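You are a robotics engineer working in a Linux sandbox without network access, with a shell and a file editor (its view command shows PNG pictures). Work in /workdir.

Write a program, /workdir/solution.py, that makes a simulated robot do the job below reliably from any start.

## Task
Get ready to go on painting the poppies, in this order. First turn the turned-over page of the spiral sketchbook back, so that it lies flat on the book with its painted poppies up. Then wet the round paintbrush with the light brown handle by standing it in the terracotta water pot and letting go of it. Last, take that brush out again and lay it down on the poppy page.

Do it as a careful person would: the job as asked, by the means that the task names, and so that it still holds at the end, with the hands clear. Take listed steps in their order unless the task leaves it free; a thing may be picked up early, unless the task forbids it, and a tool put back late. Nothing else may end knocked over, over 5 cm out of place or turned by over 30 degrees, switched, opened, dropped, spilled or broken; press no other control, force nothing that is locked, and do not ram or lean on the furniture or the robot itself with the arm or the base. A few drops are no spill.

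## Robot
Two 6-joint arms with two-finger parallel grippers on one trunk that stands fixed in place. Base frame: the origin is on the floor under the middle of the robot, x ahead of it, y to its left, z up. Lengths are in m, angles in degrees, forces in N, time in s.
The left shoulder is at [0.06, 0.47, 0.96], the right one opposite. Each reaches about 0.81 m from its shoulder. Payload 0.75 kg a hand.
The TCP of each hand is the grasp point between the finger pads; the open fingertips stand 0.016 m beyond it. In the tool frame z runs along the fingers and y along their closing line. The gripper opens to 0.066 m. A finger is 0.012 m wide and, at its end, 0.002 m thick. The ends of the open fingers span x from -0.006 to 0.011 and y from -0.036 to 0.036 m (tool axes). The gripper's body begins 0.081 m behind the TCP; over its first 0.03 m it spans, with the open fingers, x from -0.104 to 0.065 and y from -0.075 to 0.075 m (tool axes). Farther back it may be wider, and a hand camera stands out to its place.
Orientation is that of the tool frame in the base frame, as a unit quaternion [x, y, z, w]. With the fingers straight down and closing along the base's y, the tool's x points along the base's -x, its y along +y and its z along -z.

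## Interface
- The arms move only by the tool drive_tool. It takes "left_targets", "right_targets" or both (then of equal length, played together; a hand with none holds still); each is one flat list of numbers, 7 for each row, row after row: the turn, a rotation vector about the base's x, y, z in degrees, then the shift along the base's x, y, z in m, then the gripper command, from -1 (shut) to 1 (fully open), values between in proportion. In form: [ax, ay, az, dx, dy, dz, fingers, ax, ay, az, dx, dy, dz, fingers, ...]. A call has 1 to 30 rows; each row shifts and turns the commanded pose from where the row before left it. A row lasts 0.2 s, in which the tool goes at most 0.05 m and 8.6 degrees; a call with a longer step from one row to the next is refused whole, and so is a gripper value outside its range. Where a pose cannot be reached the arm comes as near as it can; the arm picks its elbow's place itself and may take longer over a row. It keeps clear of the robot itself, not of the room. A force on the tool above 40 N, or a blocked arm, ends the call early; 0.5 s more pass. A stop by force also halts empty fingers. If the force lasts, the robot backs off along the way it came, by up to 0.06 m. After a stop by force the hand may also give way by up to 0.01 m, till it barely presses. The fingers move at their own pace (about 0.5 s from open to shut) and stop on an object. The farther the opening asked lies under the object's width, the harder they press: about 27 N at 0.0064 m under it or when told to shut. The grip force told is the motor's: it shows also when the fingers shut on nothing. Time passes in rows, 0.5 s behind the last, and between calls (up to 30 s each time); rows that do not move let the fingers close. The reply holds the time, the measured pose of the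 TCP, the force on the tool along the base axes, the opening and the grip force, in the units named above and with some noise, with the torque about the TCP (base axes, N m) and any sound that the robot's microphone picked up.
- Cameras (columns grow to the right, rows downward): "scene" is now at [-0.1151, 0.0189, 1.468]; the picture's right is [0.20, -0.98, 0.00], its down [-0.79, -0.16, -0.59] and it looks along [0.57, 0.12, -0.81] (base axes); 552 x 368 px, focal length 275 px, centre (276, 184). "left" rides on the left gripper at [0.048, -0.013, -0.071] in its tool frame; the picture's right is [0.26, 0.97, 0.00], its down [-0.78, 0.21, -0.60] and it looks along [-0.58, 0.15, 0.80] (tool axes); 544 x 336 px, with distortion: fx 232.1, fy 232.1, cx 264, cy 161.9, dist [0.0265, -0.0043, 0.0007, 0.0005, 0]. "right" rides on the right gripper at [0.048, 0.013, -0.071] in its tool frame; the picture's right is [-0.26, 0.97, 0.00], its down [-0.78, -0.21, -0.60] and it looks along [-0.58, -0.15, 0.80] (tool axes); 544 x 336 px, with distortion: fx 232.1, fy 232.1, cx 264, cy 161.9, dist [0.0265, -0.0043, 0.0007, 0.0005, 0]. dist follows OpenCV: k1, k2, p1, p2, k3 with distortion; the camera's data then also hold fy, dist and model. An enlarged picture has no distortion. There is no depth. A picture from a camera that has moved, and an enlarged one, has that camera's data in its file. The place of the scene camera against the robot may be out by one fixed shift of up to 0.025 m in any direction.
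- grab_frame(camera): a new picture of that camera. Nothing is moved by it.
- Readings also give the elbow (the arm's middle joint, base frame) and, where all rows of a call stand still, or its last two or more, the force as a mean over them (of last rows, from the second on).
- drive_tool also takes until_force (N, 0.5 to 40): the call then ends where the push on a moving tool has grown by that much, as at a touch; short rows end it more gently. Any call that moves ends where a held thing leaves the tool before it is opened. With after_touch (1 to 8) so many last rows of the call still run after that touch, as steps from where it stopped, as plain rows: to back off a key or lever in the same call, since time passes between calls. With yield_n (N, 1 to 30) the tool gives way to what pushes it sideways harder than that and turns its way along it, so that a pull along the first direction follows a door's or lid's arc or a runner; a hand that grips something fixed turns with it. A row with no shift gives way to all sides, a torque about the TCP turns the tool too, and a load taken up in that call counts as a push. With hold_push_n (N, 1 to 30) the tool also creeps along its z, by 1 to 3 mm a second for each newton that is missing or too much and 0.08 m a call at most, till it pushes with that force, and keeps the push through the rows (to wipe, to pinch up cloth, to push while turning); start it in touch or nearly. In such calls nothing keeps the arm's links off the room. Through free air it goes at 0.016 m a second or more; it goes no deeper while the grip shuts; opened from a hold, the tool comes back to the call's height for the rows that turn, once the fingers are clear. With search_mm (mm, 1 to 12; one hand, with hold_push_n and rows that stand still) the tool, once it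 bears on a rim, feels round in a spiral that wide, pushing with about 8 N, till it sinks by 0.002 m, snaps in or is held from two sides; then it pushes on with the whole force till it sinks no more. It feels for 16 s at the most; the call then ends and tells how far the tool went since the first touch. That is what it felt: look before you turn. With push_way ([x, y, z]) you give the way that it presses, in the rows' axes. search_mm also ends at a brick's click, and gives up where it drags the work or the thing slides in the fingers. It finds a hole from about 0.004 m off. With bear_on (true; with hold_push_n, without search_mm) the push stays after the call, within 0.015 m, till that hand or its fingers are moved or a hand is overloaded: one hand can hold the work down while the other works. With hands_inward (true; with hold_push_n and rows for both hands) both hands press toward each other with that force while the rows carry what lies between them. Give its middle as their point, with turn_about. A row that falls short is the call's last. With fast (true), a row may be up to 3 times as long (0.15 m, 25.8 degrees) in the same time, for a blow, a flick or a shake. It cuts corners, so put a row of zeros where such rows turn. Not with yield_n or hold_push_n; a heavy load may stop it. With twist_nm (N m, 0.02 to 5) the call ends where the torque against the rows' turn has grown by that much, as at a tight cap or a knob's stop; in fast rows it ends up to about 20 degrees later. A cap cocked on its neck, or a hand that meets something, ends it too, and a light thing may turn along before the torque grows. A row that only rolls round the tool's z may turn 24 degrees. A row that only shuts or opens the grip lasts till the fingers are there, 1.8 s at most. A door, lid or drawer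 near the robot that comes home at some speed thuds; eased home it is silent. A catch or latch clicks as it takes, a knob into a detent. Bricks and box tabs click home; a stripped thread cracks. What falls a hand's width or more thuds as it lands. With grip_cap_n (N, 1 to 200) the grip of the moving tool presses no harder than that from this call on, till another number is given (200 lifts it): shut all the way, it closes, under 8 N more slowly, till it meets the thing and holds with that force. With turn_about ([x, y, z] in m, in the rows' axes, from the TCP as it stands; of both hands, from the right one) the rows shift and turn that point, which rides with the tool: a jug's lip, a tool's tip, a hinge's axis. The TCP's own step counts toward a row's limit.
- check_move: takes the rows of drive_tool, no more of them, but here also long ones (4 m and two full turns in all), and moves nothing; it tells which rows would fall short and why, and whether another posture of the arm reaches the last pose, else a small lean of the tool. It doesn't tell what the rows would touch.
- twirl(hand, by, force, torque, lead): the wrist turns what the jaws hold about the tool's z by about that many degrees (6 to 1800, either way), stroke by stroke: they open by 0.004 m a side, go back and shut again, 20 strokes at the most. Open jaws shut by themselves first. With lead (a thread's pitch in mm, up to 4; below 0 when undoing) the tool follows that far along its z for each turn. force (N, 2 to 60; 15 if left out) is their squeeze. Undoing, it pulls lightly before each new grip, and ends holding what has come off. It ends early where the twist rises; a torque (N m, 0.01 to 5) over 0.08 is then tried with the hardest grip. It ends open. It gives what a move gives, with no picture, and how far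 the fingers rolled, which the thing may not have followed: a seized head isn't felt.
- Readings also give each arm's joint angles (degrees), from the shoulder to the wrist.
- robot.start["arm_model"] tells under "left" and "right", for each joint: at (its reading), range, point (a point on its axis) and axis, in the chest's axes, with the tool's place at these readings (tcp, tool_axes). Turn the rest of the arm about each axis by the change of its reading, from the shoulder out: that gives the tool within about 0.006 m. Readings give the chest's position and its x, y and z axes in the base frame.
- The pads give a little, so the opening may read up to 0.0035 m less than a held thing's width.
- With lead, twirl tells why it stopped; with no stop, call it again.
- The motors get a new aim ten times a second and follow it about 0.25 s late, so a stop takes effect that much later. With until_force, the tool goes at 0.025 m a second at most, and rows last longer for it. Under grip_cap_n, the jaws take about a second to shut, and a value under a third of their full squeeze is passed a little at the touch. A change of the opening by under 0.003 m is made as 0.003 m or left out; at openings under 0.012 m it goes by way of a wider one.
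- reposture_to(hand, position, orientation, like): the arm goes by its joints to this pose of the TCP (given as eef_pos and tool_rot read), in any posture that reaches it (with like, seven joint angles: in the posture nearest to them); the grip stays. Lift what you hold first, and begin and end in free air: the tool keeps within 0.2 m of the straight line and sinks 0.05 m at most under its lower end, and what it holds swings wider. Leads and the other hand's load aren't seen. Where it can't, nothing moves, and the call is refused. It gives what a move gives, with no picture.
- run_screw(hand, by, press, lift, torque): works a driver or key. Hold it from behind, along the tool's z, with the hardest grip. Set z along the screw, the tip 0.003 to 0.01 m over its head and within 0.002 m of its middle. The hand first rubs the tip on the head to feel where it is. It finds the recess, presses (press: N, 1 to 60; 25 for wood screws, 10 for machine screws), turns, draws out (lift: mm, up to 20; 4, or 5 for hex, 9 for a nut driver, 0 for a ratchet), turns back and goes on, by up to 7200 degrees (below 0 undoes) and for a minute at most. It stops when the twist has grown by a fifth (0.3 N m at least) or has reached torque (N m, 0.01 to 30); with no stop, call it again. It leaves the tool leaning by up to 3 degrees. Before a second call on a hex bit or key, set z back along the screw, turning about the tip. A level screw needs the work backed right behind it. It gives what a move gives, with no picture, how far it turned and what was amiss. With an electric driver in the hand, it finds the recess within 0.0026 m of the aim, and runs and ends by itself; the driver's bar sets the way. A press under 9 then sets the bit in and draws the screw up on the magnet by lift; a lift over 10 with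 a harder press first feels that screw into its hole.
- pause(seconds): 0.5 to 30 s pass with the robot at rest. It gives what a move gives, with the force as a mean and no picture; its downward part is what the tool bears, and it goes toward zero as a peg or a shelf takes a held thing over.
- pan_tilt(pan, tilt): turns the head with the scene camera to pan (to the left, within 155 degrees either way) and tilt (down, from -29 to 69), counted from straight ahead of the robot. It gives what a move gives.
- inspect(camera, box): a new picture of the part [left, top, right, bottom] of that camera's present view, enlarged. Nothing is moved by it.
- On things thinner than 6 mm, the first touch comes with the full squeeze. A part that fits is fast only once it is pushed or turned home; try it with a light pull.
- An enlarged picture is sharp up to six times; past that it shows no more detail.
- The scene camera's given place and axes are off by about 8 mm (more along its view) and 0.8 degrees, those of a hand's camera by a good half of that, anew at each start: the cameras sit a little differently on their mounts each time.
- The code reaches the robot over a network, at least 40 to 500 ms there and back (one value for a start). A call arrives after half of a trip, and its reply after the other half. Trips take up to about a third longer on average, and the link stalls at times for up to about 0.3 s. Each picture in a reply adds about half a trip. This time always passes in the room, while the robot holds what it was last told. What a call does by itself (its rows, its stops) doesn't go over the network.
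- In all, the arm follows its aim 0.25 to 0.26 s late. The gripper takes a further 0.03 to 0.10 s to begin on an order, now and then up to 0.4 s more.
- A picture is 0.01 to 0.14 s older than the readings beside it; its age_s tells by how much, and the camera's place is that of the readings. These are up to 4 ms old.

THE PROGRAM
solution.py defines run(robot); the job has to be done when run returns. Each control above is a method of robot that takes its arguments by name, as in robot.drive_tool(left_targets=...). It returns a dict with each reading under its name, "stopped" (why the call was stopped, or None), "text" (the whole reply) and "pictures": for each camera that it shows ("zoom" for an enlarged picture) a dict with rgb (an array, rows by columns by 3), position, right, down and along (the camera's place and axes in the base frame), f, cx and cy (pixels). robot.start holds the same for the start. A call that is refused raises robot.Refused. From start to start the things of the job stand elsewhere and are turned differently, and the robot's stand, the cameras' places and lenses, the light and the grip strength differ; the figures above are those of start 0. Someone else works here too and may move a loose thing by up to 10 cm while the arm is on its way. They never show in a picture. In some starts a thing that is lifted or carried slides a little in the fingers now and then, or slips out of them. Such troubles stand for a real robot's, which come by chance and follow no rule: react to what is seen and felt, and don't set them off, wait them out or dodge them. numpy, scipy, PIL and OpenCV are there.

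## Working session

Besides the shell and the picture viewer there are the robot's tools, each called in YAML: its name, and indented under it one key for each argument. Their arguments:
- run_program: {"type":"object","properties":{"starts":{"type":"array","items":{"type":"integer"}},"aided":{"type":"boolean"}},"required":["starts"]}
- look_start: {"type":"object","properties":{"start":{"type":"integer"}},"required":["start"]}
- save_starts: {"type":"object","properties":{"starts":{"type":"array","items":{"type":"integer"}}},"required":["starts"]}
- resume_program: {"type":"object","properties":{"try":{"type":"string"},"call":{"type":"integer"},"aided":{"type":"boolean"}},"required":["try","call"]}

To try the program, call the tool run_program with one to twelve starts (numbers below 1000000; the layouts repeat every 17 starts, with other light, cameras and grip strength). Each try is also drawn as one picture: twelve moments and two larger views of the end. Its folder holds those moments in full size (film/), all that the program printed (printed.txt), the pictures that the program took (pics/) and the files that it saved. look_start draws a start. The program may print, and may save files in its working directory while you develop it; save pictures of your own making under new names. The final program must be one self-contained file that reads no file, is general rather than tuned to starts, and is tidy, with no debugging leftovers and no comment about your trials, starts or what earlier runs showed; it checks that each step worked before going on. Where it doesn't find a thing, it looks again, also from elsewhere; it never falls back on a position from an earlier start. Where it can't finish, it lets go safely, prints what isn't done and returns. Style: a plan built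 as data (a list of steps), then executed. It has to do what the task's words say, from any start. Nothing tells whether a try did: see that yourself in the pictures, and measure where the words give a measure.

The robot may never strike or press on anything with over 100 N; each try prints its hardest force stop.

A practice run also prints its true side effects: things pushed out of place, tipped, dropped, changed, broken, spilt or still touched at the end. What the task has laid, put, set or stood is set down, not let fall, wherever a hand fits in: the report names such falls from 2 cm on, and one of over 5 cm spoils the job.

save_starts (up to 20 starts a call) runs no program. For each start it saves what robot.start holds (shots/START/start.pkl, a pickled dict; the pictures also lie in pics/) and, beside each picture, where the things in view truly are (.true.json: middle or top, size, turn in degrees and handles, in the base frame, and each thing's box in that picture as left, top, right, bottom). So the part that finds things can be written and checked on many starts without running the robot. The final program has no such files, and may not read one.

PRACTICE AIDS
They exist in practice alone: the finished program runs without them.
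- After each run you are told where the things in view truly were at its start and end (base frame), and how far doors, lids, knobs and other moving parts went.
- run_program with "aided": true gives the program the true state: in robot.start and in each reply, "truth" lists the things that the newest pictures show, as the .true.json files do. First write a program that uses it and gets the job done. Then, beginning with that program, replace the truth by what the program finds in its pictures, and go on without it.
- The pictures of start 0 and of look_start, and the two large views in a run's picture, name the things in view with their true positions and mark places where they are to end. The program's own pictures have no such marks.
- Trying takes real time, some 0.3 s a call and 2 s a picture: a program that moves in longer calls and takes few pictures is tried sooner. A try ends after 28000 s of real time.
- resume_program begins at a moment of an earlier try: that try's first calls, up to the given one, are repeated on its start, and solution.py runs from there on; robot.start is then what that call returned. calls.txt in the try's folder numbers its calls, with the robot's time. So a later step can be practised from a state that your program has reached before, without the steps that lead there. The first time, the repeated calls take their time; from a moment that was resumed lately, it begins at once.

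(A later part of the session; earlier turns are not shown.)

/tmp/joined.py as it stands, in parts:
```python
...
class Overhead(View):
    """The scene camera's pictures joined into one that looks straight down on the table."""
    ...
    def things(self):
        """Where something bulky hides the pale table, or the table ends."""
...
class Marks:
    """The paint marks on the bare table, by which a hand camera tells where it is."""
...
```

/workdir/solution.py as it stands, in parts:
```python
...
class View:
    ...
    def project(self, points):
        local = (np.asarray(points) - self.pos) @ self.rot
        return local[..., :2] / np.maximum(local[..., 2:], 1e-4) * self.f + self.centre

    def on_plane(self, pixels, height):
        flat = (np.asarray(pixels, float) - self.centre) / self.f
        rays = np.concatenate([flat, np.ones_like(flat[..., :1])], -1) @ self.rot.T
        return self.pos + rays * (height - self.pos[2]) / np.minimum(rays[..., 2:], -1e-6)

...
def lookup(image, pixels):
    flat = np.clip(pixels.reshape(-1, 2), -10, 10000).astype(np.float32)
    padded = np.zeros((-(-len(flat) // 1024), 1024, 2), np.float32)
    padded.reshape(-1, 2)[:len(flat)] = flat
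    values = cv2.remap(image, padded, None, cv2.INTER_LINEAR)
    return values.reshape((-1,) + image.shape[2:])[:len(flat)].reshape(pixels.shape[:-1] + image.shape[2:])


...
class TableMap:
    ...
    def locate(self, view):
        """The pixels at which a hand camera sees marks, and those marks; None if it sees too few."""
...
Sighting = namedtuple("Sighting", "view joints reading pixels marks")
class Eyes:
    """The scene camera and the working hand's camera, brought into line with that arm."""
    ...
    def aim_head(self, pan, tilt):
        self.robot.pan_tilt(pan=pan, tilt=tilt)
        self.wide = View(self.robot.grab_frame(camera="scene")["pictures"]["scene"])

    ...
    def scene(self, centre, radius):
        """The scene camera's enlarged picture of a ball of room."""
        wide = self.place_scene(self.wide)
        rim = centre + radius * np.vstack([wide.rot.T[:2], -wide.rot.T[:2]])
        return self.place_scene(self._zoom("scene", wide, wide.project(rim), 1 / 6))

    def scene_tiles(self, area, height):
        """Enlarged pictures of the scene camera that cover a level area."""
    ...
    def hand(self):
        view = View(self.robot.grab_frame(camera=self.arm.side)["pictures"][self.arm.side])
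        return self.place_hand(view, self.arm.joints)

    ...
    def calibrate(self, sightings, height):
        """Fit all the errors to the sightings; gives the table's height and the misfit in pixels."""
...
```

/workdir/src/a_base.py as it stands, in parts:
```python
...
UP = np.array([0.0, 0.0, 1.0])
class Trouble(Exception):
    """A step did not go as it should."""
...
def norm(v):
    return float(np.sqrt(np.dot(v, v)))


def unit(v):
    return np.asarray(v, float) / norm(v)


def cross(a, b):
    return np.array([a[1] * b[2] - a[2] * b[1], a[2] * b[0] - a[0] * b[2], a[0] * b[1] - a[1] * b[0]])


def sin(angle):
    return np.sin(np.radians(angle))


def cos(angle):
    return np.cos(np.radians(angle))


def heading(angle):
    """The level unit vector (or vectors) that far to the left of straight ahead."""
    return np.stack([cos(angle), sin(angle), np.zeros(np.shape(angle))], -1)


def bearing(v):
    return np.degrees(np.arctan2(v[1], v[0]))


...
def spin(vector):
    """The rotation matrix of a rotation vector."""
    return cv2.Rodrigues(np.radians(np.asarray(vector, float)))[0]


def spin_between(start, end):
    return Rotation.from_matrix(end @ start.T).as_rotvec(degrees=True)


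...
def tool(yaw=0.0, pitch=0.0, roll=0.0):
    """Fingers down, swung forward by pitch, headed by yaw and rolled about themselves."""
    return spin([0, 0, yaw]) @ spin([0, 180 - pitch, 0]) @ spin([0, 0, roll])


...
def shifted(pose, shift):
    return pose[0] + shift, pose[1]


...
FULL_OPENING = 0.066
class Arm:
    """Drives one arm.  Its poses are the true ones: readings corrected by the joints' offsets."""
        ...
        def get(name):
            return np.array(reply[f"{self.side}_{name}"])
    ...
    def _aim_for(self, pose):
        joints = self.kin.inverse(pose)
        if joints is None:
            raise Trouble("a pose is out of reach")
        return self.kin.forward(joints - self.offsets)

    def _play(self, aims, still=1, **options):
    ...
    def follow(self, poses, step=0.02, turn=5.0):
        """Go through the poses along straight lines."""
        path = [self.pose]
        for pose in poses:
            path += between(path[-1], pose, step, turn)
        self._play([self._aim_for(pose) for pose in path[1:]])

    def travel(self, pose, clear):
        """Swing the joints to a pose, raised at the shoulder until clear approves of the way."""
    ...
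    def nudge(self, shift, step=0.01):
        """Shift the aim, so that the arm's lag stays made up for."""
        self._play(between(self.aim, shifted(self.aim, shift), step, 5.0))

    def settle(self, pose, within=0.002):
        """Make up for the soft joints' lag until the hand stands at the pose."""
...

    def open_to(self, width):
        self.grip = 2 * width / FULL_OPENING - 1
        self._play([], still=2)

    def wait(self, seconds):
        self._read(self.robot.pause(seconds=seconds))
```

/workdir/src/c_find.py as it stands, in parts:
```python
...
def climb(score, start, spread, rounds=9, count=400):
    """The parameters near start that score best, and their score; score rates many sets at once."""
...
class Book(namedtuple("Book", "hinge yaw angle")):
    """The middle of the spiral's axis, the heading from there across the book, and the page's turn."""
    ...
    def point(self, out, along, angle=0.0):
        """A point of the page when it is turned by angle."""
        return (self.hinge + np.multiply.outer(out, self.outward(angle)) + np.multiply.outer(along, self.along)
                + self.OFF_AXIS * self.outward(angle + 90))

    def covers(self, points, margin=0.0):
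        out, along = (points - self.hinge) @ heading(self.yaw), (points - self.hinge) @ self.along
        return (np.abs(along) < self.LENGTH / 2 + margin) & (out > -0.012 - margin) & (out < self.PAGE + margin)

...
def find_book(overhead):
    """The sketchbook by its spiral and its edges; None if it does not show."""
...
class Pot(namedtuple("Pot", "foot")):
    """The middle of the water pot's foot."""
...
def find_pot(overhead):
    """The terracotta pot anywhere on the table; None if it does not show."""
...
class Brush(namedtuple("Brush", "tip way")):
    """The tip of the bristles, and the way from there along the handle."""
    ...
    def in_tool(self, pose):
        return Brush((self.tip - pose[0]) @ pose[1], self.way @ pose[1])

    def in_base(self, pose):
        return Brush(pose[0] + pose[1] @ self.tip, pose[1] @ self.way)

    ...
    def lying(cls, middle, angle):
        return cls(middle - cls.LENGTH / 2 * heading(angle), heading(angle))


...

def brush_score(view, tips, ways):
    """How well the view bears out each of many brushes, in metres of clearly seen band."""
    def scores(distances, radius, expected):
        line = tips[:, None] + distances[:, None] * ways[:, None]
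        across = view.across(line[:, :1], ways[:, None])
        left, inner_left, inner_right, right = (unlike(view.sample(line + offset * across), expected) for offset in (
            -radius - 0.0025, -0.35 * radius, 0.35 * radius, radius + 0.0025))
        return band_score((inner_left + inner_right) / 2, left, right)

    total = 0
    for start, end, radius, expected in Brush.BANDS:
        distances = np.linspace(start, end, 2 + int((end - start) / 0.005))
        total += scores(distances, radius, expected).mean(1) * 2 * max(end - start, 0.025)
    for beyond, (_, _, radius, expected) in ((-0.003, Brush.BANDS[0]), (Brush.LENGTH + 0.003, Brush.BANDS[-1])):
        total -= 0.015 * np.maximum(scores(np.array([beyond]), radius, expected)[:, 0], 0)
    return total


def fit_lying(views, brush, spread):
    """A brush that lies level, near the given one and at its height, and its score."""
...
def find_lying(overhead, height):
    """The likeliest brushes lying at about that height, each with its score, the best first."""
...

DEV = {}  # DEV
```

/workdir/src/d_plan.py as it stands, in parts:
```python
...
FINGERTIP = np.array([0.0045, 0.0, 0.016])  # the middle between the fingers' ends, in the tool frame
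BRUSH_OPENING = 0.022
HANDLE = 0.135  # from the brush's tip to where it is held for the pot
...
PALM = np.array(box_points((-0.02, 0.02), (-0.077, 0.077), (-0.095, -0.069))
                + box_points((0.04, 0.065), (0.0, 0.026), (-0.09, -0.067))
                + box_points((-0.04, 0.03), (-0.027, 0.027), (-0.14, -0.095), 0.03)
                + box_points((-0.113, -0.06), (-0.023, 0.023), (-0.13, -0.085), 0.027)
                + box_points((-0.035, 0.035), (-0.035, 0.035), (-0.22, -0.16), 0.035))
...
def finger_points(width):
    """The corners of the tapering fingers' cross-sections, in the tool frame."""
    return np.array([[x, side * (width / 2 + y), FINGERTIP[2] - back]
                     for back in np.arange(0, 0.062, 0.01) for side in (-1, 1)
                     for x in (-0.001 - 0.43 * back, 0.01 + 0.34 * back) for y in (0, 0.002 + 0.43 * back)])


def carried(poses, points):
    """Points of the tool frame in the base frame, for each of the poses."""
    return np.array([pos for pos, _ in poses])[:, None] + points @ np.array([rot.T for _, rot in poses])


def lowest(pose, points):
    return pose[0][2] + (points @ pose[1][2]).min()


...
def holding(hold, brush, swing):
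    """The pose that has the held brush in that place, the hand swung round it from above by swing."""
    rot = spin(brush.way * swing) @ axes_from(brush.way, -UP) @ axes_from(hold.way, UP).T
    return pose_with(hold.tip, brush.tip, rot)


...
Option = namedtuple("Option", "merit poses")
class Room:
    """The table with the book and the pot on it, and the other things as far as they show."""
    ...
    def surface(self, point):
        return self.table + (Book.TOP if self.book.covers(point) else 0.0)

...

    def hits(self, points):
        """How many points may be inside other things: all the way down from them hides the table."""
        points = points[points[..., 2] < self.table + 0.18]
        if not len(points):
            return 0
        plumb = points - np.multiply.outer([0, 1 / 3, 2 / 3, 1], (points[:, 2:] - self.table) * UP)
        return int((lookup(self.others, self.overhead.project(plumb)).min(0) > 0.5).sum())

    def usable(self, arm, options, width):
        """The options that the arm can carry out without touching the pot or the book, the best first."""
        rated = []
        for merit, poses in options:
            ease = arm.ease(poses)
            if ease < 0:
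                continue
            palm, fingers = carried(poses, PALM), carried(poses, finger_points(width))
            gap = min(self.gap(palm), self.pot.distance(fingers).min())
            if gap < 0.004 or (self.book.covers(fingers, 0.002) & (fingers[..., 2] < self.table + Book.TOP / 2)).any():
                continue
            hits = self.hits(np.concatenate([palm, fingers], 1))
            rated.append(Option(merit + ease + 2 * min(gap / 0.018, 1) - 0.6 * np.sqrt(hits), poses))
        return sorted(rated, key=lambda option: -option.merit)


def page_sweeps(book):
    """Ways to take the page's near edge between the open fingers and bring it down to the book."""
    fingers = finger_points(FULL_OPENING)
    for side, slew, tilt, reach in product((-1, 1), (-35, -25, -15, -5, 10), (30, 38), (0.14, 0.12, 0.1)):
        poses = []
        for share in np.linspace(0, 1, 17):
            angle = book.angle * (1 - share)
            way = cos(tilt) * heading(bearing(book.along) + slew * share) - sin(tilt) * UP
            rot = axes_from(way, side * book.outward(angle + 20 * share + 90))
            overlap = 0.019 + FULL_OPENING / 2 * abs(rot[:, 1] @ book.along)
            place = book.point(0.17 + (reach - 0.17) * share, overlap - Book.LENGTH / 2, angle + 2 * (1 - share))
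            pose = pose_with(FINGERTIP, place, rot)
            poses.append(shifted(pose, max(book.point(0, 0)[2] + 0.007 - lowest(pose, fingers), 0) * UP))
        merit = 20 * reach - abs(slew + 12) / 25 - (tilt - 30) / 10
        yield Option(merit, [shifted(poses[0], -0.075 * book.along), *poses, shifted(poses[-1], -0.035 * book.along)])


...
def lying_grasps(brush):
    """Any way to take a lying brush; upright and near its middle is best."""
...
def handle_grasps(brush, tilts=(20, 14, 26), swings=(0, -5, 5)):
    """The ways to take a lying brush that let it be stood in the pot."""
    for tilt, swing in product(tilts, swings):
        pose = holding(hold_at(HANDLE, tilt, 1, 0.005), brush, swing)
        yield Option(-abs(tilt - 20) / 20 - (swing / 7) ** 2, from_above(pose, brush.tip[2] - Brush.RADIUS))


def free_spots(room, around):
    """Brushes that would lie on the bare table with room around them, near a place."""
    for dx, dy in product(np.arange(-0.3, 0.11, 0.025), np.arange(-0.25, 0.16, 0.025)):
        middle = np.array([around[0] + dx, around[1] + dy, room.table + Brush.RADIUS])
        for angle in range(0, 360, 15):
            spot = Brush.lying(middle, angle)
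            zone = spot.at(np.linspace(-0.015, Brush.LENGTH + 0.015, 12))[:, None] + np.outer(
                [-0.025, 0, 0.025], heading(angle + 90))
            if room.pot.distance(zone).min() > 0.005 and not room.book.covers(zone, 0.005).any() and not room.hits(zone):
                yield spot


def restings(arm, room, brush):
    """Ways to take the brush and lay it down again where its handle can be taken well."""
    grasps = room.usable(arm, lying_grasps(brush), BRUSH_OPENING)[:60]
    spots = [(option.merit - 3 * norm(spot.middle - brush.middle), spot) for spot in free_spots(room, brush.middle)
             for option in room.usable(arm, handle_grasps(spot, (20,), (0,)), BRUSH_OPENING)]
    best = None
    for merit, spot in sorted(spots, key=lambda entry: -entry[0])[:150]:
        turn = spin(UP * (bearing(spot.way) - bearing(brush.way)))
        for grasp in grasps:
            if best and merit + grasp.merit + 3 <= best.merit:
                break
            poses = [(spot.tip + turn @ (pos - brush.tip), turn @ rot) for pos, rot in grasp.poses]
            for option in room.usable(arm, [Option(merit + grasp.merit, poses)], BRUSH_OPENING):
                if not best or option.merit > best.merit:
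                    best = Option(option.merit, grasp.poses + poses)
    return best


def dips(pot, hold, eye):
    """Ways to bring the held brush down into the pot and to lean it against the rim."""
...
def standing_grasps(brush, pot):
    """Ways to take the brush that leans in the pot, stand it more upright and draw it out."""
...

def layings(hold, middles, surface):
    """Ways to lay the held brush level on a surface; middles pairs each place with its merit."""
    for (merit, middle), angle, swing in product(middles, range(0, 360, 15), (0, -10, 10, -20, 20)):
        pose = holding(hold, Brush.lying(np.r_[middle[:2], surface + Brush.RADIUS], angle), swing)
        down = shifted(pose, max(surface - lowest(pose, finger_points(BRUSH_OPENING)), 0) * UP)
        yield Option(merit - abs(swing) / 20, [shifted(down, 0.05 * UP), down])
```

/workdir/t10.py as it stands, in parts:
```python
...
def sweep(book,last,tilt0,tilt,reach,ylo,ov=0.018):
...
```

View /workdir/view/a.png

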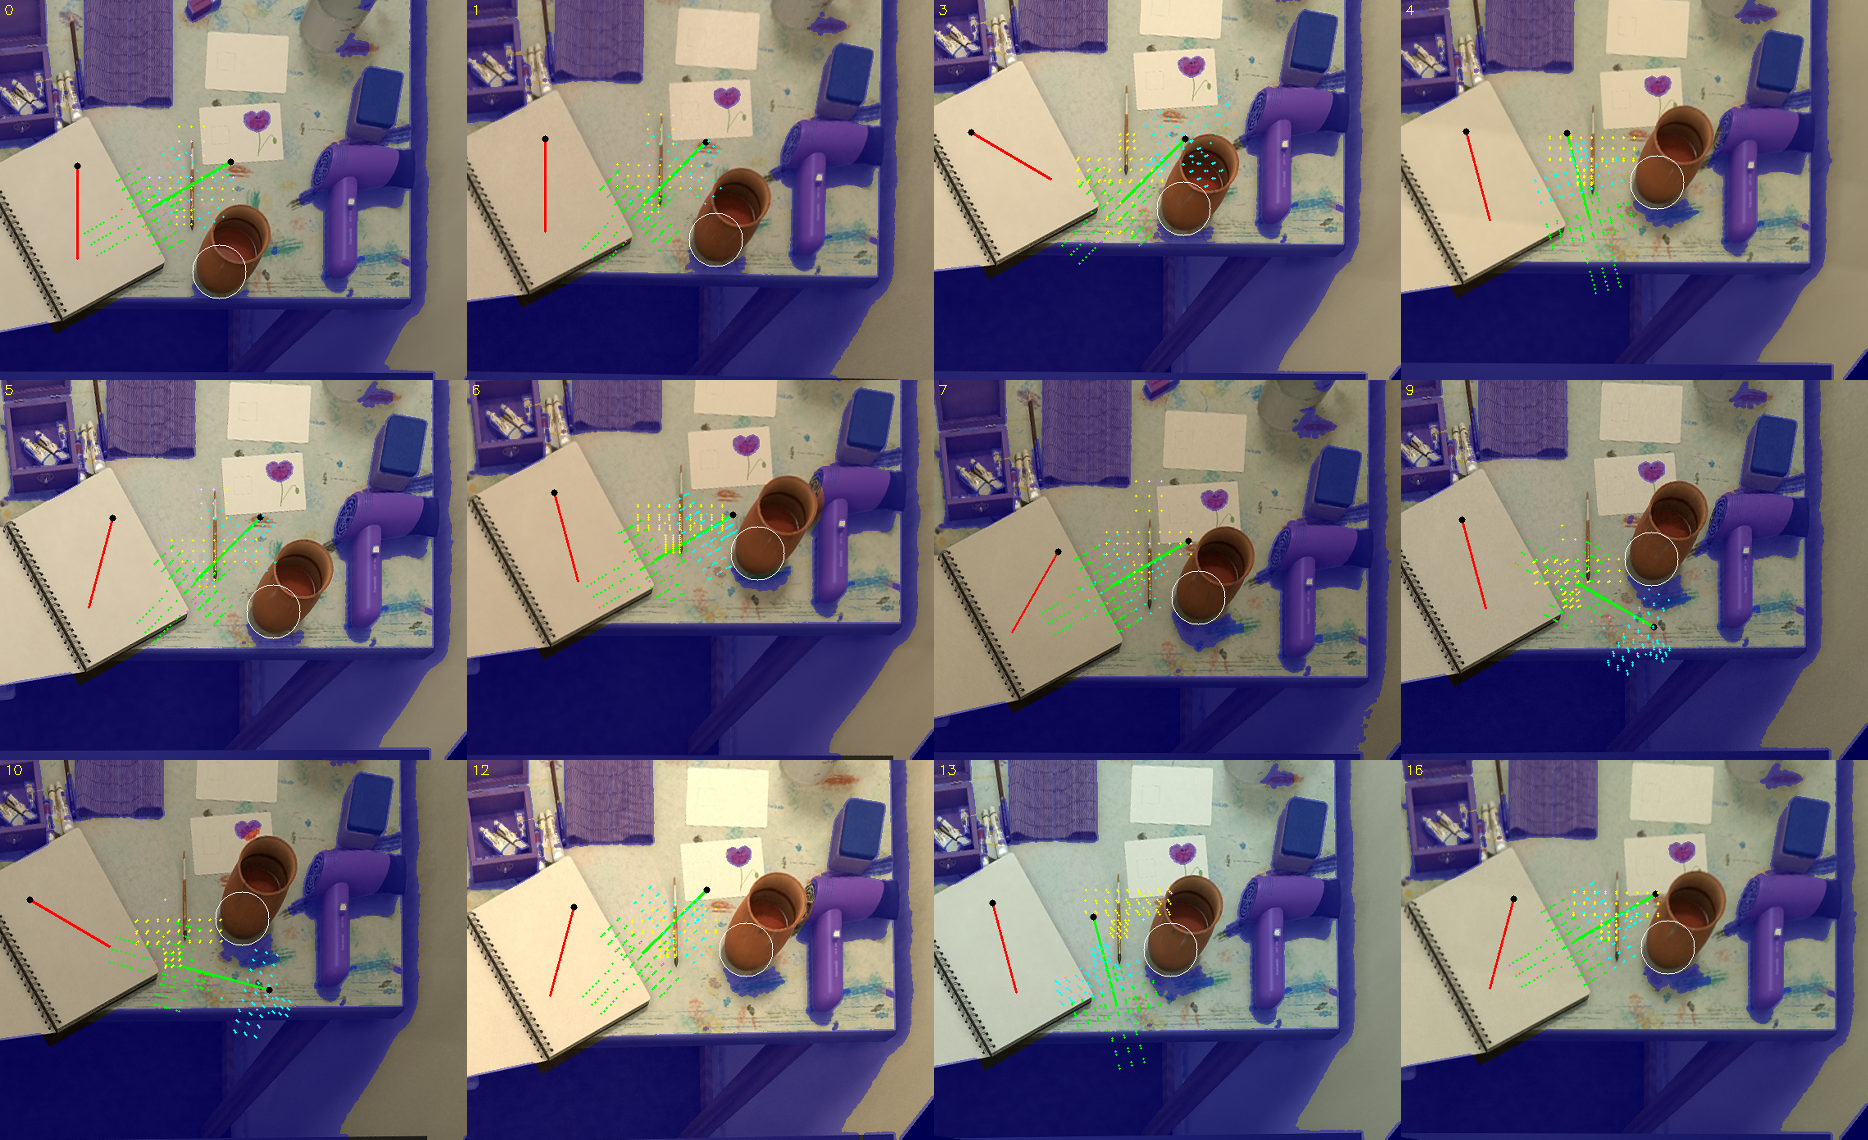

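```bash
cd /workdir; python3 - <<'EOF'
s=open('src/a_base.py').read()
s=s.replace('''    def open_to(self, width):''','''    def touch_down(self, pose):
        """Sink in ever shorter steps until the hand rests on what it should meet at pose."""
        goal, halts = self._aim_for(pose), 0
        self.follow([shifted(pose, 0.02 * UP)])
        for _ in range(25):
            miss, twist = goal[0] - self.reading[0], spin_between(self.reading[1], goal[1])
            step, before = max(-0.6 * miss[2], 0.002), self.reading[0][2]
            self._play([(self.aim[0] + [0.6 * miss[0], 0.6 * miss[1], -step], spin(0.4 * twist) @ self.aim[1])], still=0)
            halts = halts + 1 if before - self.reading[0][2] < 0.0005 and miss[2] > -0.005 else 0
            DEV["log"]("  down", (goal[0] - self.reading[0]) * 1000, "lead", (self.aim[0] - self.reading[0]) * 1000, "F", self.force)  # DEV
            if halts == 2 or self.reading[0][2] < goal[0][2] - 0.005:
                return
        raise Trouble("the hand does not get down")

    def open_to(self, width):''')
open('src/a_base.py','w').write(s)

s=open('src/c_find.py').read()
s=s.replace('''def brush_score(view, tips, ways):
    """How well the view bears out each of many brushes, in metres of clearly seen band."""''','''def brush_score(view, tips, ways, hidden=0.0):
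    """How well the view bears out each of many brushes, but for a hidden length from the tip."""''')
s=s.replace('''    for start, end, radius, expected in Brush.BANDS:
        distances = np.linspace(start, end, 2 + int((end - start) / 0.005))
        total += scores(distances, radius, expected).mean(1) * 2 * max(end - start, 0.025)
    for beyond, (_, _, radius, expected) in ((-0.003, Brush.BANDS[0]), (Brush.LENGTH + 0.003, Brush.BANDS[-1])):
        total -= 0.015 * np.maximum(scores(np.array([beyond]), radius, expected)[:, 0], 0)
''','''    for start, end, radius, expected in Brush.BANDS:
        start = max(start, hidden)
        if start < end:
            distances = np.linspace(start, end, 2 + int((end - start) / 0.005))
            total += scores(distances, radius, expected).mean(1) * 2 * max(end - start, 0.025)
    for beyond, (_, _, radius, expected) in ((-0.003, Brush.BANDS[0]), (Brush.LENGTH + 0.003, Brush.BANDS[-1])):
        total -= 0.015 * np.maximum(scores(np.array([beyond]), radius, expected)[:, 0], 0)
''')
s=s.replace('''

DEV = {}  # DEV
''','''

def fit_standing(views, pot):
    """The brush with its tip on the pot's floor and its handle against the rim, and its score."""
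    def brushes(tries):
        tips = pot.foot + tries[:, :3] + Pot.FLOOR * UP
        rims = pot.foot + Pot.HEIGHT * UP + heading(tries[:, 3]) * (Pot.MOUTH - 0.003 + tries[:, 4:])
        return tips, (rims - tips) / np.linalg.norm(rims - tips, axis=1, keepdims=True)

    def score(tries):
        doubt = (tries[:, 2] ** 2 + tries[:, 4] ** 2) * 100 + np.maximum(np.hypot(*tries[:, :2].T) - 0.04, 0)
        return sum(brush_score(view, *brushes(tries), hidden=0.085) for view in views) - doubt

    floor = np.arange(-0.04, 0.041, 0.005)
    tries = np.array([[x, y, 0, angle, 0] for x, y in product(floor, floor) if np.hypot(x, y) < 0.041
                      for angle in range(0, 360, 3)])
    best, score = max((climb(score, start, [0.003, 0.003, 0.002, 2, 0.002]) for start in tries[np.argsort(-score(tries))[:4]]),
                      key=lambda fit: fit[1])
    return Brush(*(part[0] for part in brushes(best[None]))), score


def fit_held(views, pose, hold):
    """The brush in the tool frame, which may have slid or turned between the fingers, and its score."""
    def holds(tries):
        ways = cos(tries[:, :1]) * hold.way + sin(tries[:, :1]) * square
        return pinch + tries[:, 2:3] * square + tries[:, 3:] * [0, 1, 0] - (distance + tries[:, 1:2]) * ways, ways

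    def score(tries):
        tips, ways = holds(tries)
        doubt = 0.0002 * np.abs(tries[:, 0]) + 0.3 * np.abs(tries[:, 1]) + 200 * (tries[:, 2:] ** 2).sum(1)
        return sum(brush_score(view, pose[0] + tips @ pose[1].T, ways @ pose[1].T) for view in views) - doubt

    distance, square = (FINGERTIP - 0.005 * UP - hold.tip) @ hold.way, cross([0, 1, 0], hold.way)
    pinch = hold.at(distance)
    tries = np.array([[turn, slide, 0, 0] for turn in np.arange(-60, 61, 1.0) for slide in np.arange(-0.04, 0.041, 0.004)])
    best, score = climb(score, tries[score(tries).argmax()], [1.0, 0.003, 0.002, 0.002])
    DEV["held"] = best  # DEV
    return Brush(*(part[0] for part in holds(best[None]))), score
''')
open('src/c_find.py','w').write(s)

s=open('src/d_plan.py').read()
i=s.index('    def usable('); j=s.index('def page_sweeps')
s=s[:i]+'''    def usable(self, arm, options, width, caution=0.6):
        """The options that the arm can carry out without touching the pot or the book, the best first.

        Other things in the way count against an option, and starting where the arm is counts for it.
        """
        rated, here = [], arm.pose
        for merit, poses in options:
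            ease = arm.ease(poses)
            if ease < 0:
                continue
            palm, fingers = carried(poses, PALM), carried(poses, finger_points(width))
            gap = min(self.gap(palm), self.pot.distance(fingers).min())
            if gap < 0.004 or (self.book.covers(fingers, 0.002) & (fingers[..., 2] < self.table + Book.TOP / 2)).any():
                continue
            merit += ease + 2 * min(gap / 0.018, 1) + 3 * max(1 - apart(here, poses[0]) / 0.05, 0)
            rated.append(Option(merit - caution * np.sqrt(self.hits(np.concatenate([palm, fingers], 1))), poses))
        return sorted(rated, key=lambda option: -option.merit)


'''+s[j:]
s=s.replace('''def lowest(pose''','''def apart(a, b):
    """How far two poses are from each other, a turn counted by what it does 0.1 m from the TCP."""
    return norm(a[0] - b[0]) + 0.07 * np.linalg.norm(a[1] - b[1])


def lowest(pose''')
s=s.replace("if best and merit + grasp.merit + 3 <= best.merit:","if best and merit + grasp.merit + 3 <= best.merit:")
s=s.replace('''            if room.pot.distance(zone).min() > 0.005 and not room.book.covers(zone, 0.005).any() and not room.hits(zone):
                yield spot''','''            if room.pot.distance(zone).min() > 0.005 and not room.book.covers(zone, 0.005).any() and not room.hits(zone):
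                yield -3 * norm(middle - around) - 2 * room.hidden(spot.points), spot''')
s=s.replace('''    """Brushes that would lie on the bare table with room around them, near a place."""''','''    """Brushes that would lie on the bare table with room around them; near a place and in view is best."""''')
s=s.replace('''    spots = [(option.merit - 3 * norm(spot.middle - brush.middle), spot) for spot in free_spots(room, brush.middle)
''','''    spots = [(merit + option.merit, spot) for merit, spot in free_spots(room, brush.middle)
''')
s=s.replace('''    def hits(self, points):''','''    def hidden(self, points):
        """The share of the points that the scene camera cannot see against the bare table."""
        return lookup(self.overhead.things.astype(np.float32), self.overhead.project(points)).mean()

    def hits(self, points):''')
s=s.replace('''def layings(hold, middles, surface):
    """Ways to lay the held brush level on a surface; middles pairs each place with its merit."""
    for (merit, middle), angle, swing in product(middles, range(0, 360, 15), (0, -10, 10, -20, 20)):
        pose = holding(hold, Brush.lying(np.r_[middle[:2], surface + Brush.RADIUS], angle), swing)
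        down = shifted(pose, max(surface - lowest(pose, finger_points(BRUSH_OPENING)), 0) * UP)
        yield Option(merit - abs(swing) / 20, [shifted(down, 0.05 * UP), down])
''','''def page_spots(book):
    """Brushes that would lie well within the page; the farther from its edges the better."""
    for out, along, angle in product((0.11, 0.13), (0, -0.025, -0.05), range(0, 360, 15)):
        spot = Brush.lying(book.point(out, along) + Brush.RADIUS * UP, angle)
        merit = sum(book.covers(spot.points, -margin).all() for margin in (0.035, 0.045, 0.055, 0.065)) / 2
        if book.covers(spot.points, -0.025).all():
            yield merit, spot


def layings(hold, spots):
    """Ways to lay the held brush down in one of the spots, as low as the fingers allow."""
    for (merit, spot), swing in product(spots, (0, -10, 10, -20, 20)):
        pose = holding(hold, spot, swing)
        rise = max(spot.tip[2] - Brush.RADIUS - lowest(pose, finger_points(0.012)), 0)
        yield Option(merit - abs(swing) / 20, [shifted(pose, (rise + 0.05) * UP), shifted(pose, rise * UP)])
''')
open('src/d_plan.py','w').write(s)
EOF
cat > src/e_job.py <<'EOF'

# ---------------------------------------------------------------- the job

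AREA = (0.2, 1.15), (-0.75, 0.45)  # the part of the room that is searched
REST = {"left": (np.array([0.28, 0.48, 1.12]), tool()), "right": (np.array([0.24, -0.5, 1.12]), tool())}
# Poses from which the hand camera sees much of the table; the heights count from the table.
LOOKOUTS = [(np.array(place), tool(*turns)) for place, turns in (
    ([0.42, -0.42, 0.25], (0, 0, 0)), ([0.58, -0.36, 0.21], (-15, 20, 0)), ([0.55, -0.33, 0.2], (0, 15, -60)),
    ([0.62, -0.22, 0.19], (55, 35, -120)), ([0.47, -0.22, 0.19], (0, 5, 80)), ([0.48, -0.15, 0.21], (-20, 25, 0)))]


def above(height):
    """A test of whether the whole hand stays above a height."""
    return lambda poses: carried(poses, np.vstack([PALM, FINGERTIP]))[..., 2].min() > height


class Job:
    """What is known of the room, and the steps of the job with their checks."""

    def __init__(self, robot):
        self.other_arm, self.arm = Arm(robot, "left"), Arm(robot, "right")
        self.eyes = Eyes(robot, self.arm)
        self.table = self.room = None
        self.brush = None  # where it was last seen, while it is not in the hand
        self.hold = None  # the brush in the tool frame, while it is in the hand

    # -- moving

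    def go(self, pose):
        points = [PALM, finger_points(FULL_OPENING)] + ([self.hold.points] if self.hold else [])
        tall = self.brush.points if self.standing and not self.hold else np.zeros((1, 3))

        def clear(poses):
            swept = carried(poses, np.vstack(points))
            return (self.room.gap(swept) > 0.03 and not self.room.hits(swept - 0.015 * UP)
                    and np.linalg.norm(swept[..., None, :] - tall, axis=-1).min() > 0.025)

        self.arm.travel(pose, clear if self.room else above(self.table + 0.15))

    def best(self, options, width, what, **settings):
        usable = self.room.usable(self.arm, options, width, **settings)
        if not usable:
            raise Trouble(f"the arm finds no way to {what}")
        return usable[0].poses

    def approach(self, plan, look):
        """Go to where the planned poses begin, look from there, and plan anew until the plan stays."""
        poses = plan()
        for _ in range(3):
            self.go(poses[0])
            self.arm.settle(poses[0], within=0.004)
            look()
            poses = plan()
            if apart(self.arm.pose, poses[0]) < 0.025:
                return poses
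        raise Trouble("things do not stay where they are")

    # -- looking

    @property
    def standing(self):
        return self.brush is not None and self.brush.way[2] > 0.5

    def overhead_of(self, view, centre, radius):
        return Overhead([view], [(middle - radius, middle + radius) for middle in centre[:2]], self.table)

    def overheads(self):
        """Views of the whole table: the scene camera's, then the hand camera's from here and there."""
        self.go(REST["right"])
        yield Overhead(self.eyes.scene_tiles(AREA, self.table), AREA, self.table)
        for pose in LOOKOUTS:
            self.go(shifted(pose, self.table * UP))
            yield Overhead([self.eyes.hand()], AREA, self.table)

    def look_over_table(self):
        """Find the book, the pot and the brush anew, with the empty hand out of the way."""
        self.arm.open_to(FULL_OPENING)
        whole = book = pot = brush = None
        for overhead in self.overheads():
            whole, book, pot = whole or overhead, book or find_book(overhead), pot or find_pot(overhead)
            if book and pot:
                self.room = Room(whole, book, pot)
                brush = self.find_brush(overhead, overhead is whole)
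            if brush:
                self.brush = brush
                return
        raise Trouble(f"the {'brush' if book and pot else 'pot' if book else 'sketchbook'} is not to be seen")

    def find_brush(self, overhead, from_scene):
        brush, score = find_lying(overhead, self.table + Brush.RADIUS)[0]
        if score > 0.095:
            height = self.room.surface(brush.middle) + Brush.RADIUS
            brush = Brush.lying(overhead.on_plane(overhead.project(brush.middle), height), bearing(brush.way))
            return fit_lying([overhead], brush, 0.002)[0]
        view = self.eyes.scene(self.room.pot.foot + Pot.HEIGHT * UP, 0.1) if from_scene else self.eyes.hand()
        brush, score = fit_standing([view], self.room.pot)
        return brush if score > 0.03 else None

    def look_at_book(self):
        middle = self.room.book.point(0.05 if self.room.book.angle else 0.11, 0)
        book = find_book(self.overhead_of(self.eyes.scene(middle, 0.28), middle, 0.4))
        if book is None:
            raise Trouble("the sketchbook is not where it was")
        self.room.book = book

    def look_at_pot(self):
        middle = self.room.pot.foot + 0.08 * UP
        view = self.eyes.scene(middle, 0.17)
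        pot = find_pot(self.overhead_of(view, middle, 0.3))
        if pot is None:
            raise Trouble("the pot is not where it was")
        self.room.pot = pot

    def look_at_brush(self):
        if self.standing:
            self.look_at_pot()
        views = [self.eyes.hand(), self.eyes.scene(self.brush.at(0.1), 0.1)]
        brush, score = fit_standing(views, self.room.pot) if self.standing else fit_lying(views, self.brush, 0.006)
        if score < (0.04 if self.standing else 0.06):
            raise Trouble("the brush is not where it was")
        self.brush = brush

    def look_at_hold(self):
        views = [self.eyes.hand(), self.eyes.scene(self.hold.in_base(self.arm.pose).middle, 0.11)]
        hold, score = fit_held(views, self.arm.pose, self.hold)
        if score > 0.05:
            self.hold = hold
        self.check_hold()

    # -- handling the brush

    def pinch(self):
        """Shut the fingers on the brush, which brings it into the plane between them."""
        self.arm.open_to(0.0)
        seen = self.brush.in_tool(self.arm.pose)
        self.hold = Brush(seen.tip * [1, 0, 1], unit(seen.way * [1, 0, 1]))
        self.check_hold()

    def pick_up(self, hover, down):
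        self.arm.open_to(BRUSH_OPENING)
        self.arm.touch_down(down)
        self.pinch()
        self.arm.follow([hover])

    def let_go(self, width):
        self.brush, self.hold = self.hold.in_base(self.arm.pose), None
        self.arm.open_to(width)

    def put_down(self, hover, down):
        self.arm.touch_down(down)
        self.check_hold()
        self.let_go(BRUSH_OPENING)
        self.brush = Brush.lying(np.r_[self.brush.middle[:2], self.room.surface(self.brush.middle) + Brush.RADIUS],
                                 bearing(self.brush.way))
        self.arm.follow([hover])

    def take(self, lying_grasps):
        """Take the brush out of the pot or, with one of those grasps, from where it lies."""
        if not self.standing:
            self.arm.open_to(FULL_OPENING)
            return self.pick_up(*self.approach(
                lambda: self.best(lying_grasps(self.brush), BRUSH_OPENING, "take the brush"), self.look_at_brush))
        _, grasp, *out = self.approach(
            lambda: self.best(standing_grasps(self.brush, self.room.pot), POT_OPENING, "take the brush"), self.look_at_brush)
        self.arm.open_to(POT_OPENING)
        self.arm.follow([grasp])
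        self.arm.settle(grasp)
        self.pinch()
        self.arm.follow(out)

    # -- the steps

    def make_way(self):
        for arm in (self.other_arm, self.arm):
            arm.travel(REST[arm.side], above(min(arm.pose[0][2], REST[arm.side][0][2]) - 0.05))

    def survey(self):
        """Measure the table's height and the errors of the arm and the cameras."""
        for pan, tilt, self.table in ((-8, 45, 0.75), (0, 40, 0.8), (-15, 50, 0.7)):
            self.go(REST["right"])
            self.eyes.aim_head(pan, tilt)
            overhead = Overhead(self.eyes.scene_tiles(AREA, self.table), AREA, self.table)
            book = find_book(overhead)
            if book is None:
                continue
            beside = overhead.points - book.hinge
            marks = Marks(overhead, (np.abs(beside @ book.along) < 0.2) & (beside @ heading(book.yaw) < 0.25))
            sightings = []
            for pose in LOOKOUTS:
                self.go(shifted(pose, self.table * UP))
                self.arm.wait(0.5)
                view = self.eyes.hand()
                found = marks.locate(view)
                DEV["log"]("marks", found and len(found[0]))  # DEV
                if found:
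                    sightings.append(Sighting(view, self.arm.joints, self.arm.reading, *found))
            if len(sightings) >= 4:
                self.table, misfit = self.eyes.calibrate(sightings, self.table)
                DEV["log"]("table", self.table, "misfit", misfit, self.arm.offsets)  # DEV
                if misfit < 1.0:
                    return
        raise Trouble("the cameras do not agree on the table")

    def turn_page(self):
        if self.room.book.angle == 0:
            return
        _, astride, *sweep, away = self.approach(
            lambda: self.best(page_sweeps(self.room.book), FULL_OPENING, "turn the page", caution=0), self.look_at_book)
        self.arm.follow([astride])
        self.arm.follow(sweep[:-2], step=0.015)
        self.arm.follow([shifted(sweep[-1], 0.01 * UP)], step=0.01)
        self.arm.settle(sweep[-1])
        self.arm.nudge(away[0] - sweep[-1][0], step=0.004)
        self.room.book = self.room.book._replace(angle=0.0)
        self.arm.nudge(0.05 * UP - 0.02 * self.room.book.along, step=0.02)

    def check_page(self):
        self.look_over_table()
        if self.room.book.angle != 0:
            raise Trouble("the poppies do not show on the book")

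    def ready_brush(self):
        """Lay the brush down so that its handle can be taken, unless it lies so already."""
        def plan():
            option = restings(self.arm, self.room, self.brush)
            if option is None:
                raise Trouble("the arm finds no way to lay the brush ready")
            return option.poses

        if self.standing or self.room.usable(self.arm, handle_grasps(self.brush), BRUSH_OPENING):
            return
        poses = self.approach(plan, self.look_at_brush)
        self.pick_up(*poses[:2])
        self.go(poses[2])
        self.put_down(*poses[2:])

    def take_for_pot(self):
        self.take(handle_grasps)

    def check_hold(self):
        if not 0.0008 < self.arm.width < 0.012:
            self.hold = None
            raise Trouble("the brush is not in the hand")

    def stand_brush(self):
        def look():
            self.look_at_hold()
            self.look_at_pot()

        over, inside, leaning = self.approach(
            lambda: self.best(dips(self.room.pot, self.hold, self.eyes.wide.pos), POT_OPENING, "put the brush in the pot"), look)
        self.arm.follow([over, shifted(inside, 0.012 * UP), shifted(leaning, 0.008 * UP)], step=0.015)
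        self.arm.settle(leaning)
        self.check_hold()
        self.let_go(POT_OPENING)
        self.arm.follow([shifted(leaning, -0.05 * leaning[1][:, 2])])
        self.arm.open_to(FULL_OPENING)
        self.arm.wait(2.0)

    def take_for_page(self):
        self.take(lying_grasps)

    def lay_brush(self):
        def look():
            self.look_at_hold()
            self.look_at_book()

        self.put_down(*self.approach(
            lambda: self.best(layings(self.hold, page_spots(self.room.book)), BRUSH_OPENING, "lay the brush down"), look))

    def check_laid(self):
        self.check_page()
        if self.standing or not self.room.book.covers(self.brush.points, -0.005).all():
            raise Trouble("the brush does not lie on the page")

    # -- after trouble

    def free_hand(self):
        """Back off upward and, if the brush is in the hand, lay it on the bare table."""
        if not self.room:
            return
        if not self.hold or self.arm.width < 0.0008:
            self.hold = None
            self.arm.open_to(max(self.arm.width, BRUSH_OPENING))
            return
        self.arm.nudge(0.1 * UP, step=0.02)
        spots = sorted(free_spots(self.room, self.arm.pose[0]), key=lambda entry: -entry[0])[:400]
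        hover, down = self.best(layings(self.hold, spots), BRUSH_OPENING, "lay the brush down")
        self.go(hover)
        self.put_down(hover, down)


# What is done, the check that it worked, and how many steps to go back if it did not.
Step = namedtuple("Step", "name act check back", defaults=(None, 0))

PLAN = [
    Step("move the hands out of the view", Job.make_way),
    Step("bring the cameras into line with the arm", Job.survey, Job.look_over_table),
    Step("turn the poppy page back", Job.turn_page, Job.check_page),
    Step("lay the brush ready to be taken by its handle", Job.ready_brush),
    Step("take the brush by its handle", Job.take_for_pot, Job.check_hold, back=1),
    Step("stand the brush in the pot and let go of it", Job.stand_brush, Job.look_at_brush, back=2),
    Step("take the brush out again", Job.take_for_page, Job.check_hold),
    Step("lay the brush on the poppy page", Job.lay_brush, Job.check_laid, back=1),
]
MOST_TROUBLES = 3


def run(robot):
    job, at, troubles = Job(robot), 0, 0
    while at < len(PLAN):
        step = PLAN[at]
        try:
            DEV["log"]("==", step.name)  # DEV
            step.act(job)
            if step.check:
                step.check(job)
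            at += 1
        except (Trouble, robot.Refused) as trouble:
            print(f"Could not {step.name}: {trouble}")
            at, troubles = at - step.back, troubles + 1
            job.free_hand()
            if troubles > MOST_TROUBLES:
                print("Not done: " + "; ".join(step.name for step in PLAN[at:]))
                return
            if job.room:
                job.look_over_table()
    print("Done: the page is turned back, and the wetted brush lies on it.")


DEV = {"log": lambda *a: None}  # DEV
EOF
sed -i 's/^BRUSH_OPENING = 0.022/BRUSH_OPENING, POT_OPENING = 0.022, 0.03/' src/d_plan.py
cat > dev_tail.py <<'EOF'

# ---------------------------------------------------------------- development recorder
import pickle, traceback, time as _time
np.set_printoptions(precision=1, suppress=True, linewidth=220)
_LOG, _REC, _NOW = [], [], {"t": 0.0, "truth": None, "n": 0}
def _log(*a):
    _LOG.append("%6.1f #%-3d " % (_NOW["t"], _NOW["n"]) + " ".join("%.4f" % x if isinstance(x, float) else str(x) for x in a))
DEV["log"] = _log
def _pack(x):
    if isinstance(x, View):
        d = {k: v for k, v in x.__dict__.items() if k not in ("tone", "things", "points", "rgb")}
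        return ("View", type(x).__name__, d, cv2.imencode(".png", np.clip(x.rgb, 0, 255).astype(np.uint8))[1])
    if isinstance(x, (Brush, Book, Pot)): return ("nt", type(x).__name__, tuple(x))
    if isinstance(x, list): return [_pack(i) for i in x]
    if isinstance(x, tuple): return ("tuple", [_pack(i) for i in x])
    return x
def _say(r):
    if isinstance(r, Brush): return "mid %s az %.1f el %.1f" % (r.middle * 1000, bearing(r.way), np.degrees(np.arcsin(r.way[2])))
    if isinstance(r, Book): return "hinge %s yaw %.1f ang %.1f %s" % (r.hinge * 1000, r.yaw, r.angle, DEV.get("book"))
    if isinstance(r, Pot): return "foot %s %s" % (r.foot * 1000, DEV.get("pot"))
    if isinstance(r, list): return _say(r[0]) + " rivals " + str([round(x[1], 3) for x in r[1:3]])
    if isinstance(r, tuple): return "%s score %.3f" % (_say(r[0]), r[1])
    return "%s %s %s" % (r, DEV.get("book"), DEV.get("pot"))
_DEPTH = [0]
def _wrap(name):
    f = globals()[name]
    def g(*a):
        _DEPTH[0] += 1
        try: r = f(*a)
        finally: _DEPTH[0] -= 1
        if not _DEPTH[0]:
            _REC.append((name, _NOW["t"], _pack(list(a)), _pack(r), _NOW["truth"]))
            _log(name, "[%d]" % (len(_REC) - 1), _say(r), DEV["held"] * [1, 1000, 1000, 1000] if name == "fit_held" else "")
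        return r
    globals()[name] = g
for _n in ("find_book", "find_pot", "find_lying", "fit_lying", "fit_standing", "fit_held"): _wrap(_n)
class _Robot:
    def __init__(self, robot): self._r = robot; self.start = robot.start; self.Refused = robot.Refused; self._last = {}
    def __getattr__(self, name):
        f = getattr(self._r, name)
        def g(**k):
            r = f(**k); _NOW["n"] += 1
            _NOW["t"] = r.get("clock", _NOW["t"])
            if r.get("truth"):
                _NOW["truth"] = {t["name"]: t for t in r["truth"] if t["name"] in ("poppy page", "round paintbrush", "terracotta water pot", "sketchbook")}
                for n, t in _NOW["truth"].items():
                    s = "%s %s %s %s" % (t["centre"], t.get("yaw"), t.get("tilt"), t.get("now", ""))
                    if self._last.get(n) != s: self._last[n] = s; _log("    TRUTH", n, s)
            if "heard" in r.get("text", ""): _log("    HEARD", r["text"][r["text"].index("heard"):][:60].split("\n")[0])
            if r.get("stopped"): _log("    STOPPED", r["stopped"])
            return r
        return g
def _after(cls, name, say):
    f = getattr(cls, name)
    def g(self, *a, **k):
        r = f(self, *a, **k); _log(" ", name, say(self, *a)); return r
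    setattr(cls, name, g)
_after(Arm, "open_to", lambda s, w: "%.0f -> %.1f" % (w * 1000, s.width * 1000))
_after(Arm, "settle", lambda s, p: "miss %s turn %.1f lead %s q %s" % ((p[0] - s.pose[0]) * 1000, norm(spin_between(p[1], s.pose[1])), (s.aim[0] - s.reading[0]) * 1000, s.joints.round()))
_after(Arm, "follow", lambda s, p: "miss %s w %.1f F %s" % ((p[-1][0] - s.pose[0]) * 1000, s.width * 1000, s.force))
_run, _print = run, print
def print(*a): _log("PRINT", *a); _print(*a)
def run(robot):
    try: _run(_Robot(robot))
    except BaseException: _log(traceback.format_exc()); raise
    finally:
        open("log.txt", "w").write("\n".join(_LOG) + "\n"); pickle.dump(_REC, open("rec.pkl", "wb"))
EOF
cat > build.py <<'EOF'
"""python3 build.py [dev]: joins src/ into solution.py."""
import sys,glob
text='\n'.join(open(f).read() for f in sorted(glob.glob('/workdir/src/*.py')))
if len(sys.argv)>1: text+=open('/workdir/dev_tail.py').read()
else: text=''.join(l for l in text.splitlines(True) if not l.rstrip().endswith('# DEV')).rstrip()+'\n'
compile(text,'solution.py','exec'); open('/workdir/solution.py','w').write(text); print(len(text.splitlines()),'lines')
EOF
python3 build.py dev; python3 -c "import solution"; python3 -m pyflakes solution.py 2>&1 | head
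```

```text
1509 lines
python3.13: No module named pyflakes
```

run_program:
  starts: [1]
  aided: true

```text
start 1: the program ran to its end; ended at 238 s after 157 calls; force stops 0; side effects: none; picture: runs/007_start1/film.png
truly, at the start (base frame, m): poppy page middle [0.437, 0.155, 0.811], turned to 152.0 degrees (shut 0.0, open 160.0); round paintbrush middle [0.602, -0.24, 0.753], turned -90.0 degrees; terracotta water pot middle [0.463, -0.344, 0.795], turned 72.0 degrees; sketchbook middle [0.534, -0.022, 0.761], turned -61.0 degrees; palette lid middle [0.466, 0.262, 0.754], turned -84.0 degrees; paint palette middle [0.467, 0.267, 0.765], turned -84.0 degrees
truly, at the end (base frame, m): poppy page middle [0.437, 0.155, 0.811], turned to 152.0 degrees (shut 0.0, open 160.0); round paintbrush middle [0.602, -0.24, 0.753], turned -90.0 degrees; terracotta water pot middle [0.463, -0.344, 0.795], turned 72.0 degrees; sketchbook middle [0.534, -0.022, 0.761], turned -61.0 degrees; palette lid middle [0.466, 0.262, 0.754], turned -84.0 degrees; paint palette middle [0.467, 0.267, 0.765], turned -84.0 degrees; pencil sketch middle [0.514, 0.541, 0.75], its own corners [[0.397, 0.68, 0.751], [0.422, 0.384, 0.75], [0.631, 0.402, 0.75], [0.606, 0.698, 0.75]], 100% lying open
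truly, parts that move: poppy page turns from 0 (shut) to 160 (open) degrees: 152 at the start, 152 to 152 on the way, 152 at the end; dryer switch slides from 0 (shut) to 12 (open) mm: -0 at the start, -0 to -0 on the way, -0 at the end; bamboo slats turns from 115 (shut) to 0 (open) degrees: 115.5 at the start, 115.5 to 115.5 on the way, 115.5 at the end; bamboo slats turns from 62 (shut) to 0 (open) degrees: 62.3 at the start, 62.3 to 62.3 on the way, 62.3 at the end; bamboo slats turns from 30 (shut) to 0 (open) degrees: 2.3 at the start, 2.3 to 2.3 on the way, 2.3 at the end; bamboo slats turns from 30 (shut) to 0 (open) degrees: 0 at the start, 0 to 0 on the way, 0 at the end; bamboo slats turns from 34 (shut) to 0 (open) degrees: 33.7 at the start, 33.7 to 33.7 on the way, 33.7 at the end; bamboo slats turns from 30 (shut) to 0 (open) degrees: -0 at the start, -0 to -0 on the way, -0 at the end
Could not turn the poppy page back: things do not stay where they are
Could not turn the poppy page back: things do not stay where they are
Could not turn the poppy page back: things do not stay where they are
Could not turn the poppy page back: things do not stay where they are
Not done: turn the poppy page back; lay the brush ready to be taken by its handle; take the brush by its handle; stand the brush in the pot and let go of it; take the brush out again; lay the brush on the poppy page
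```

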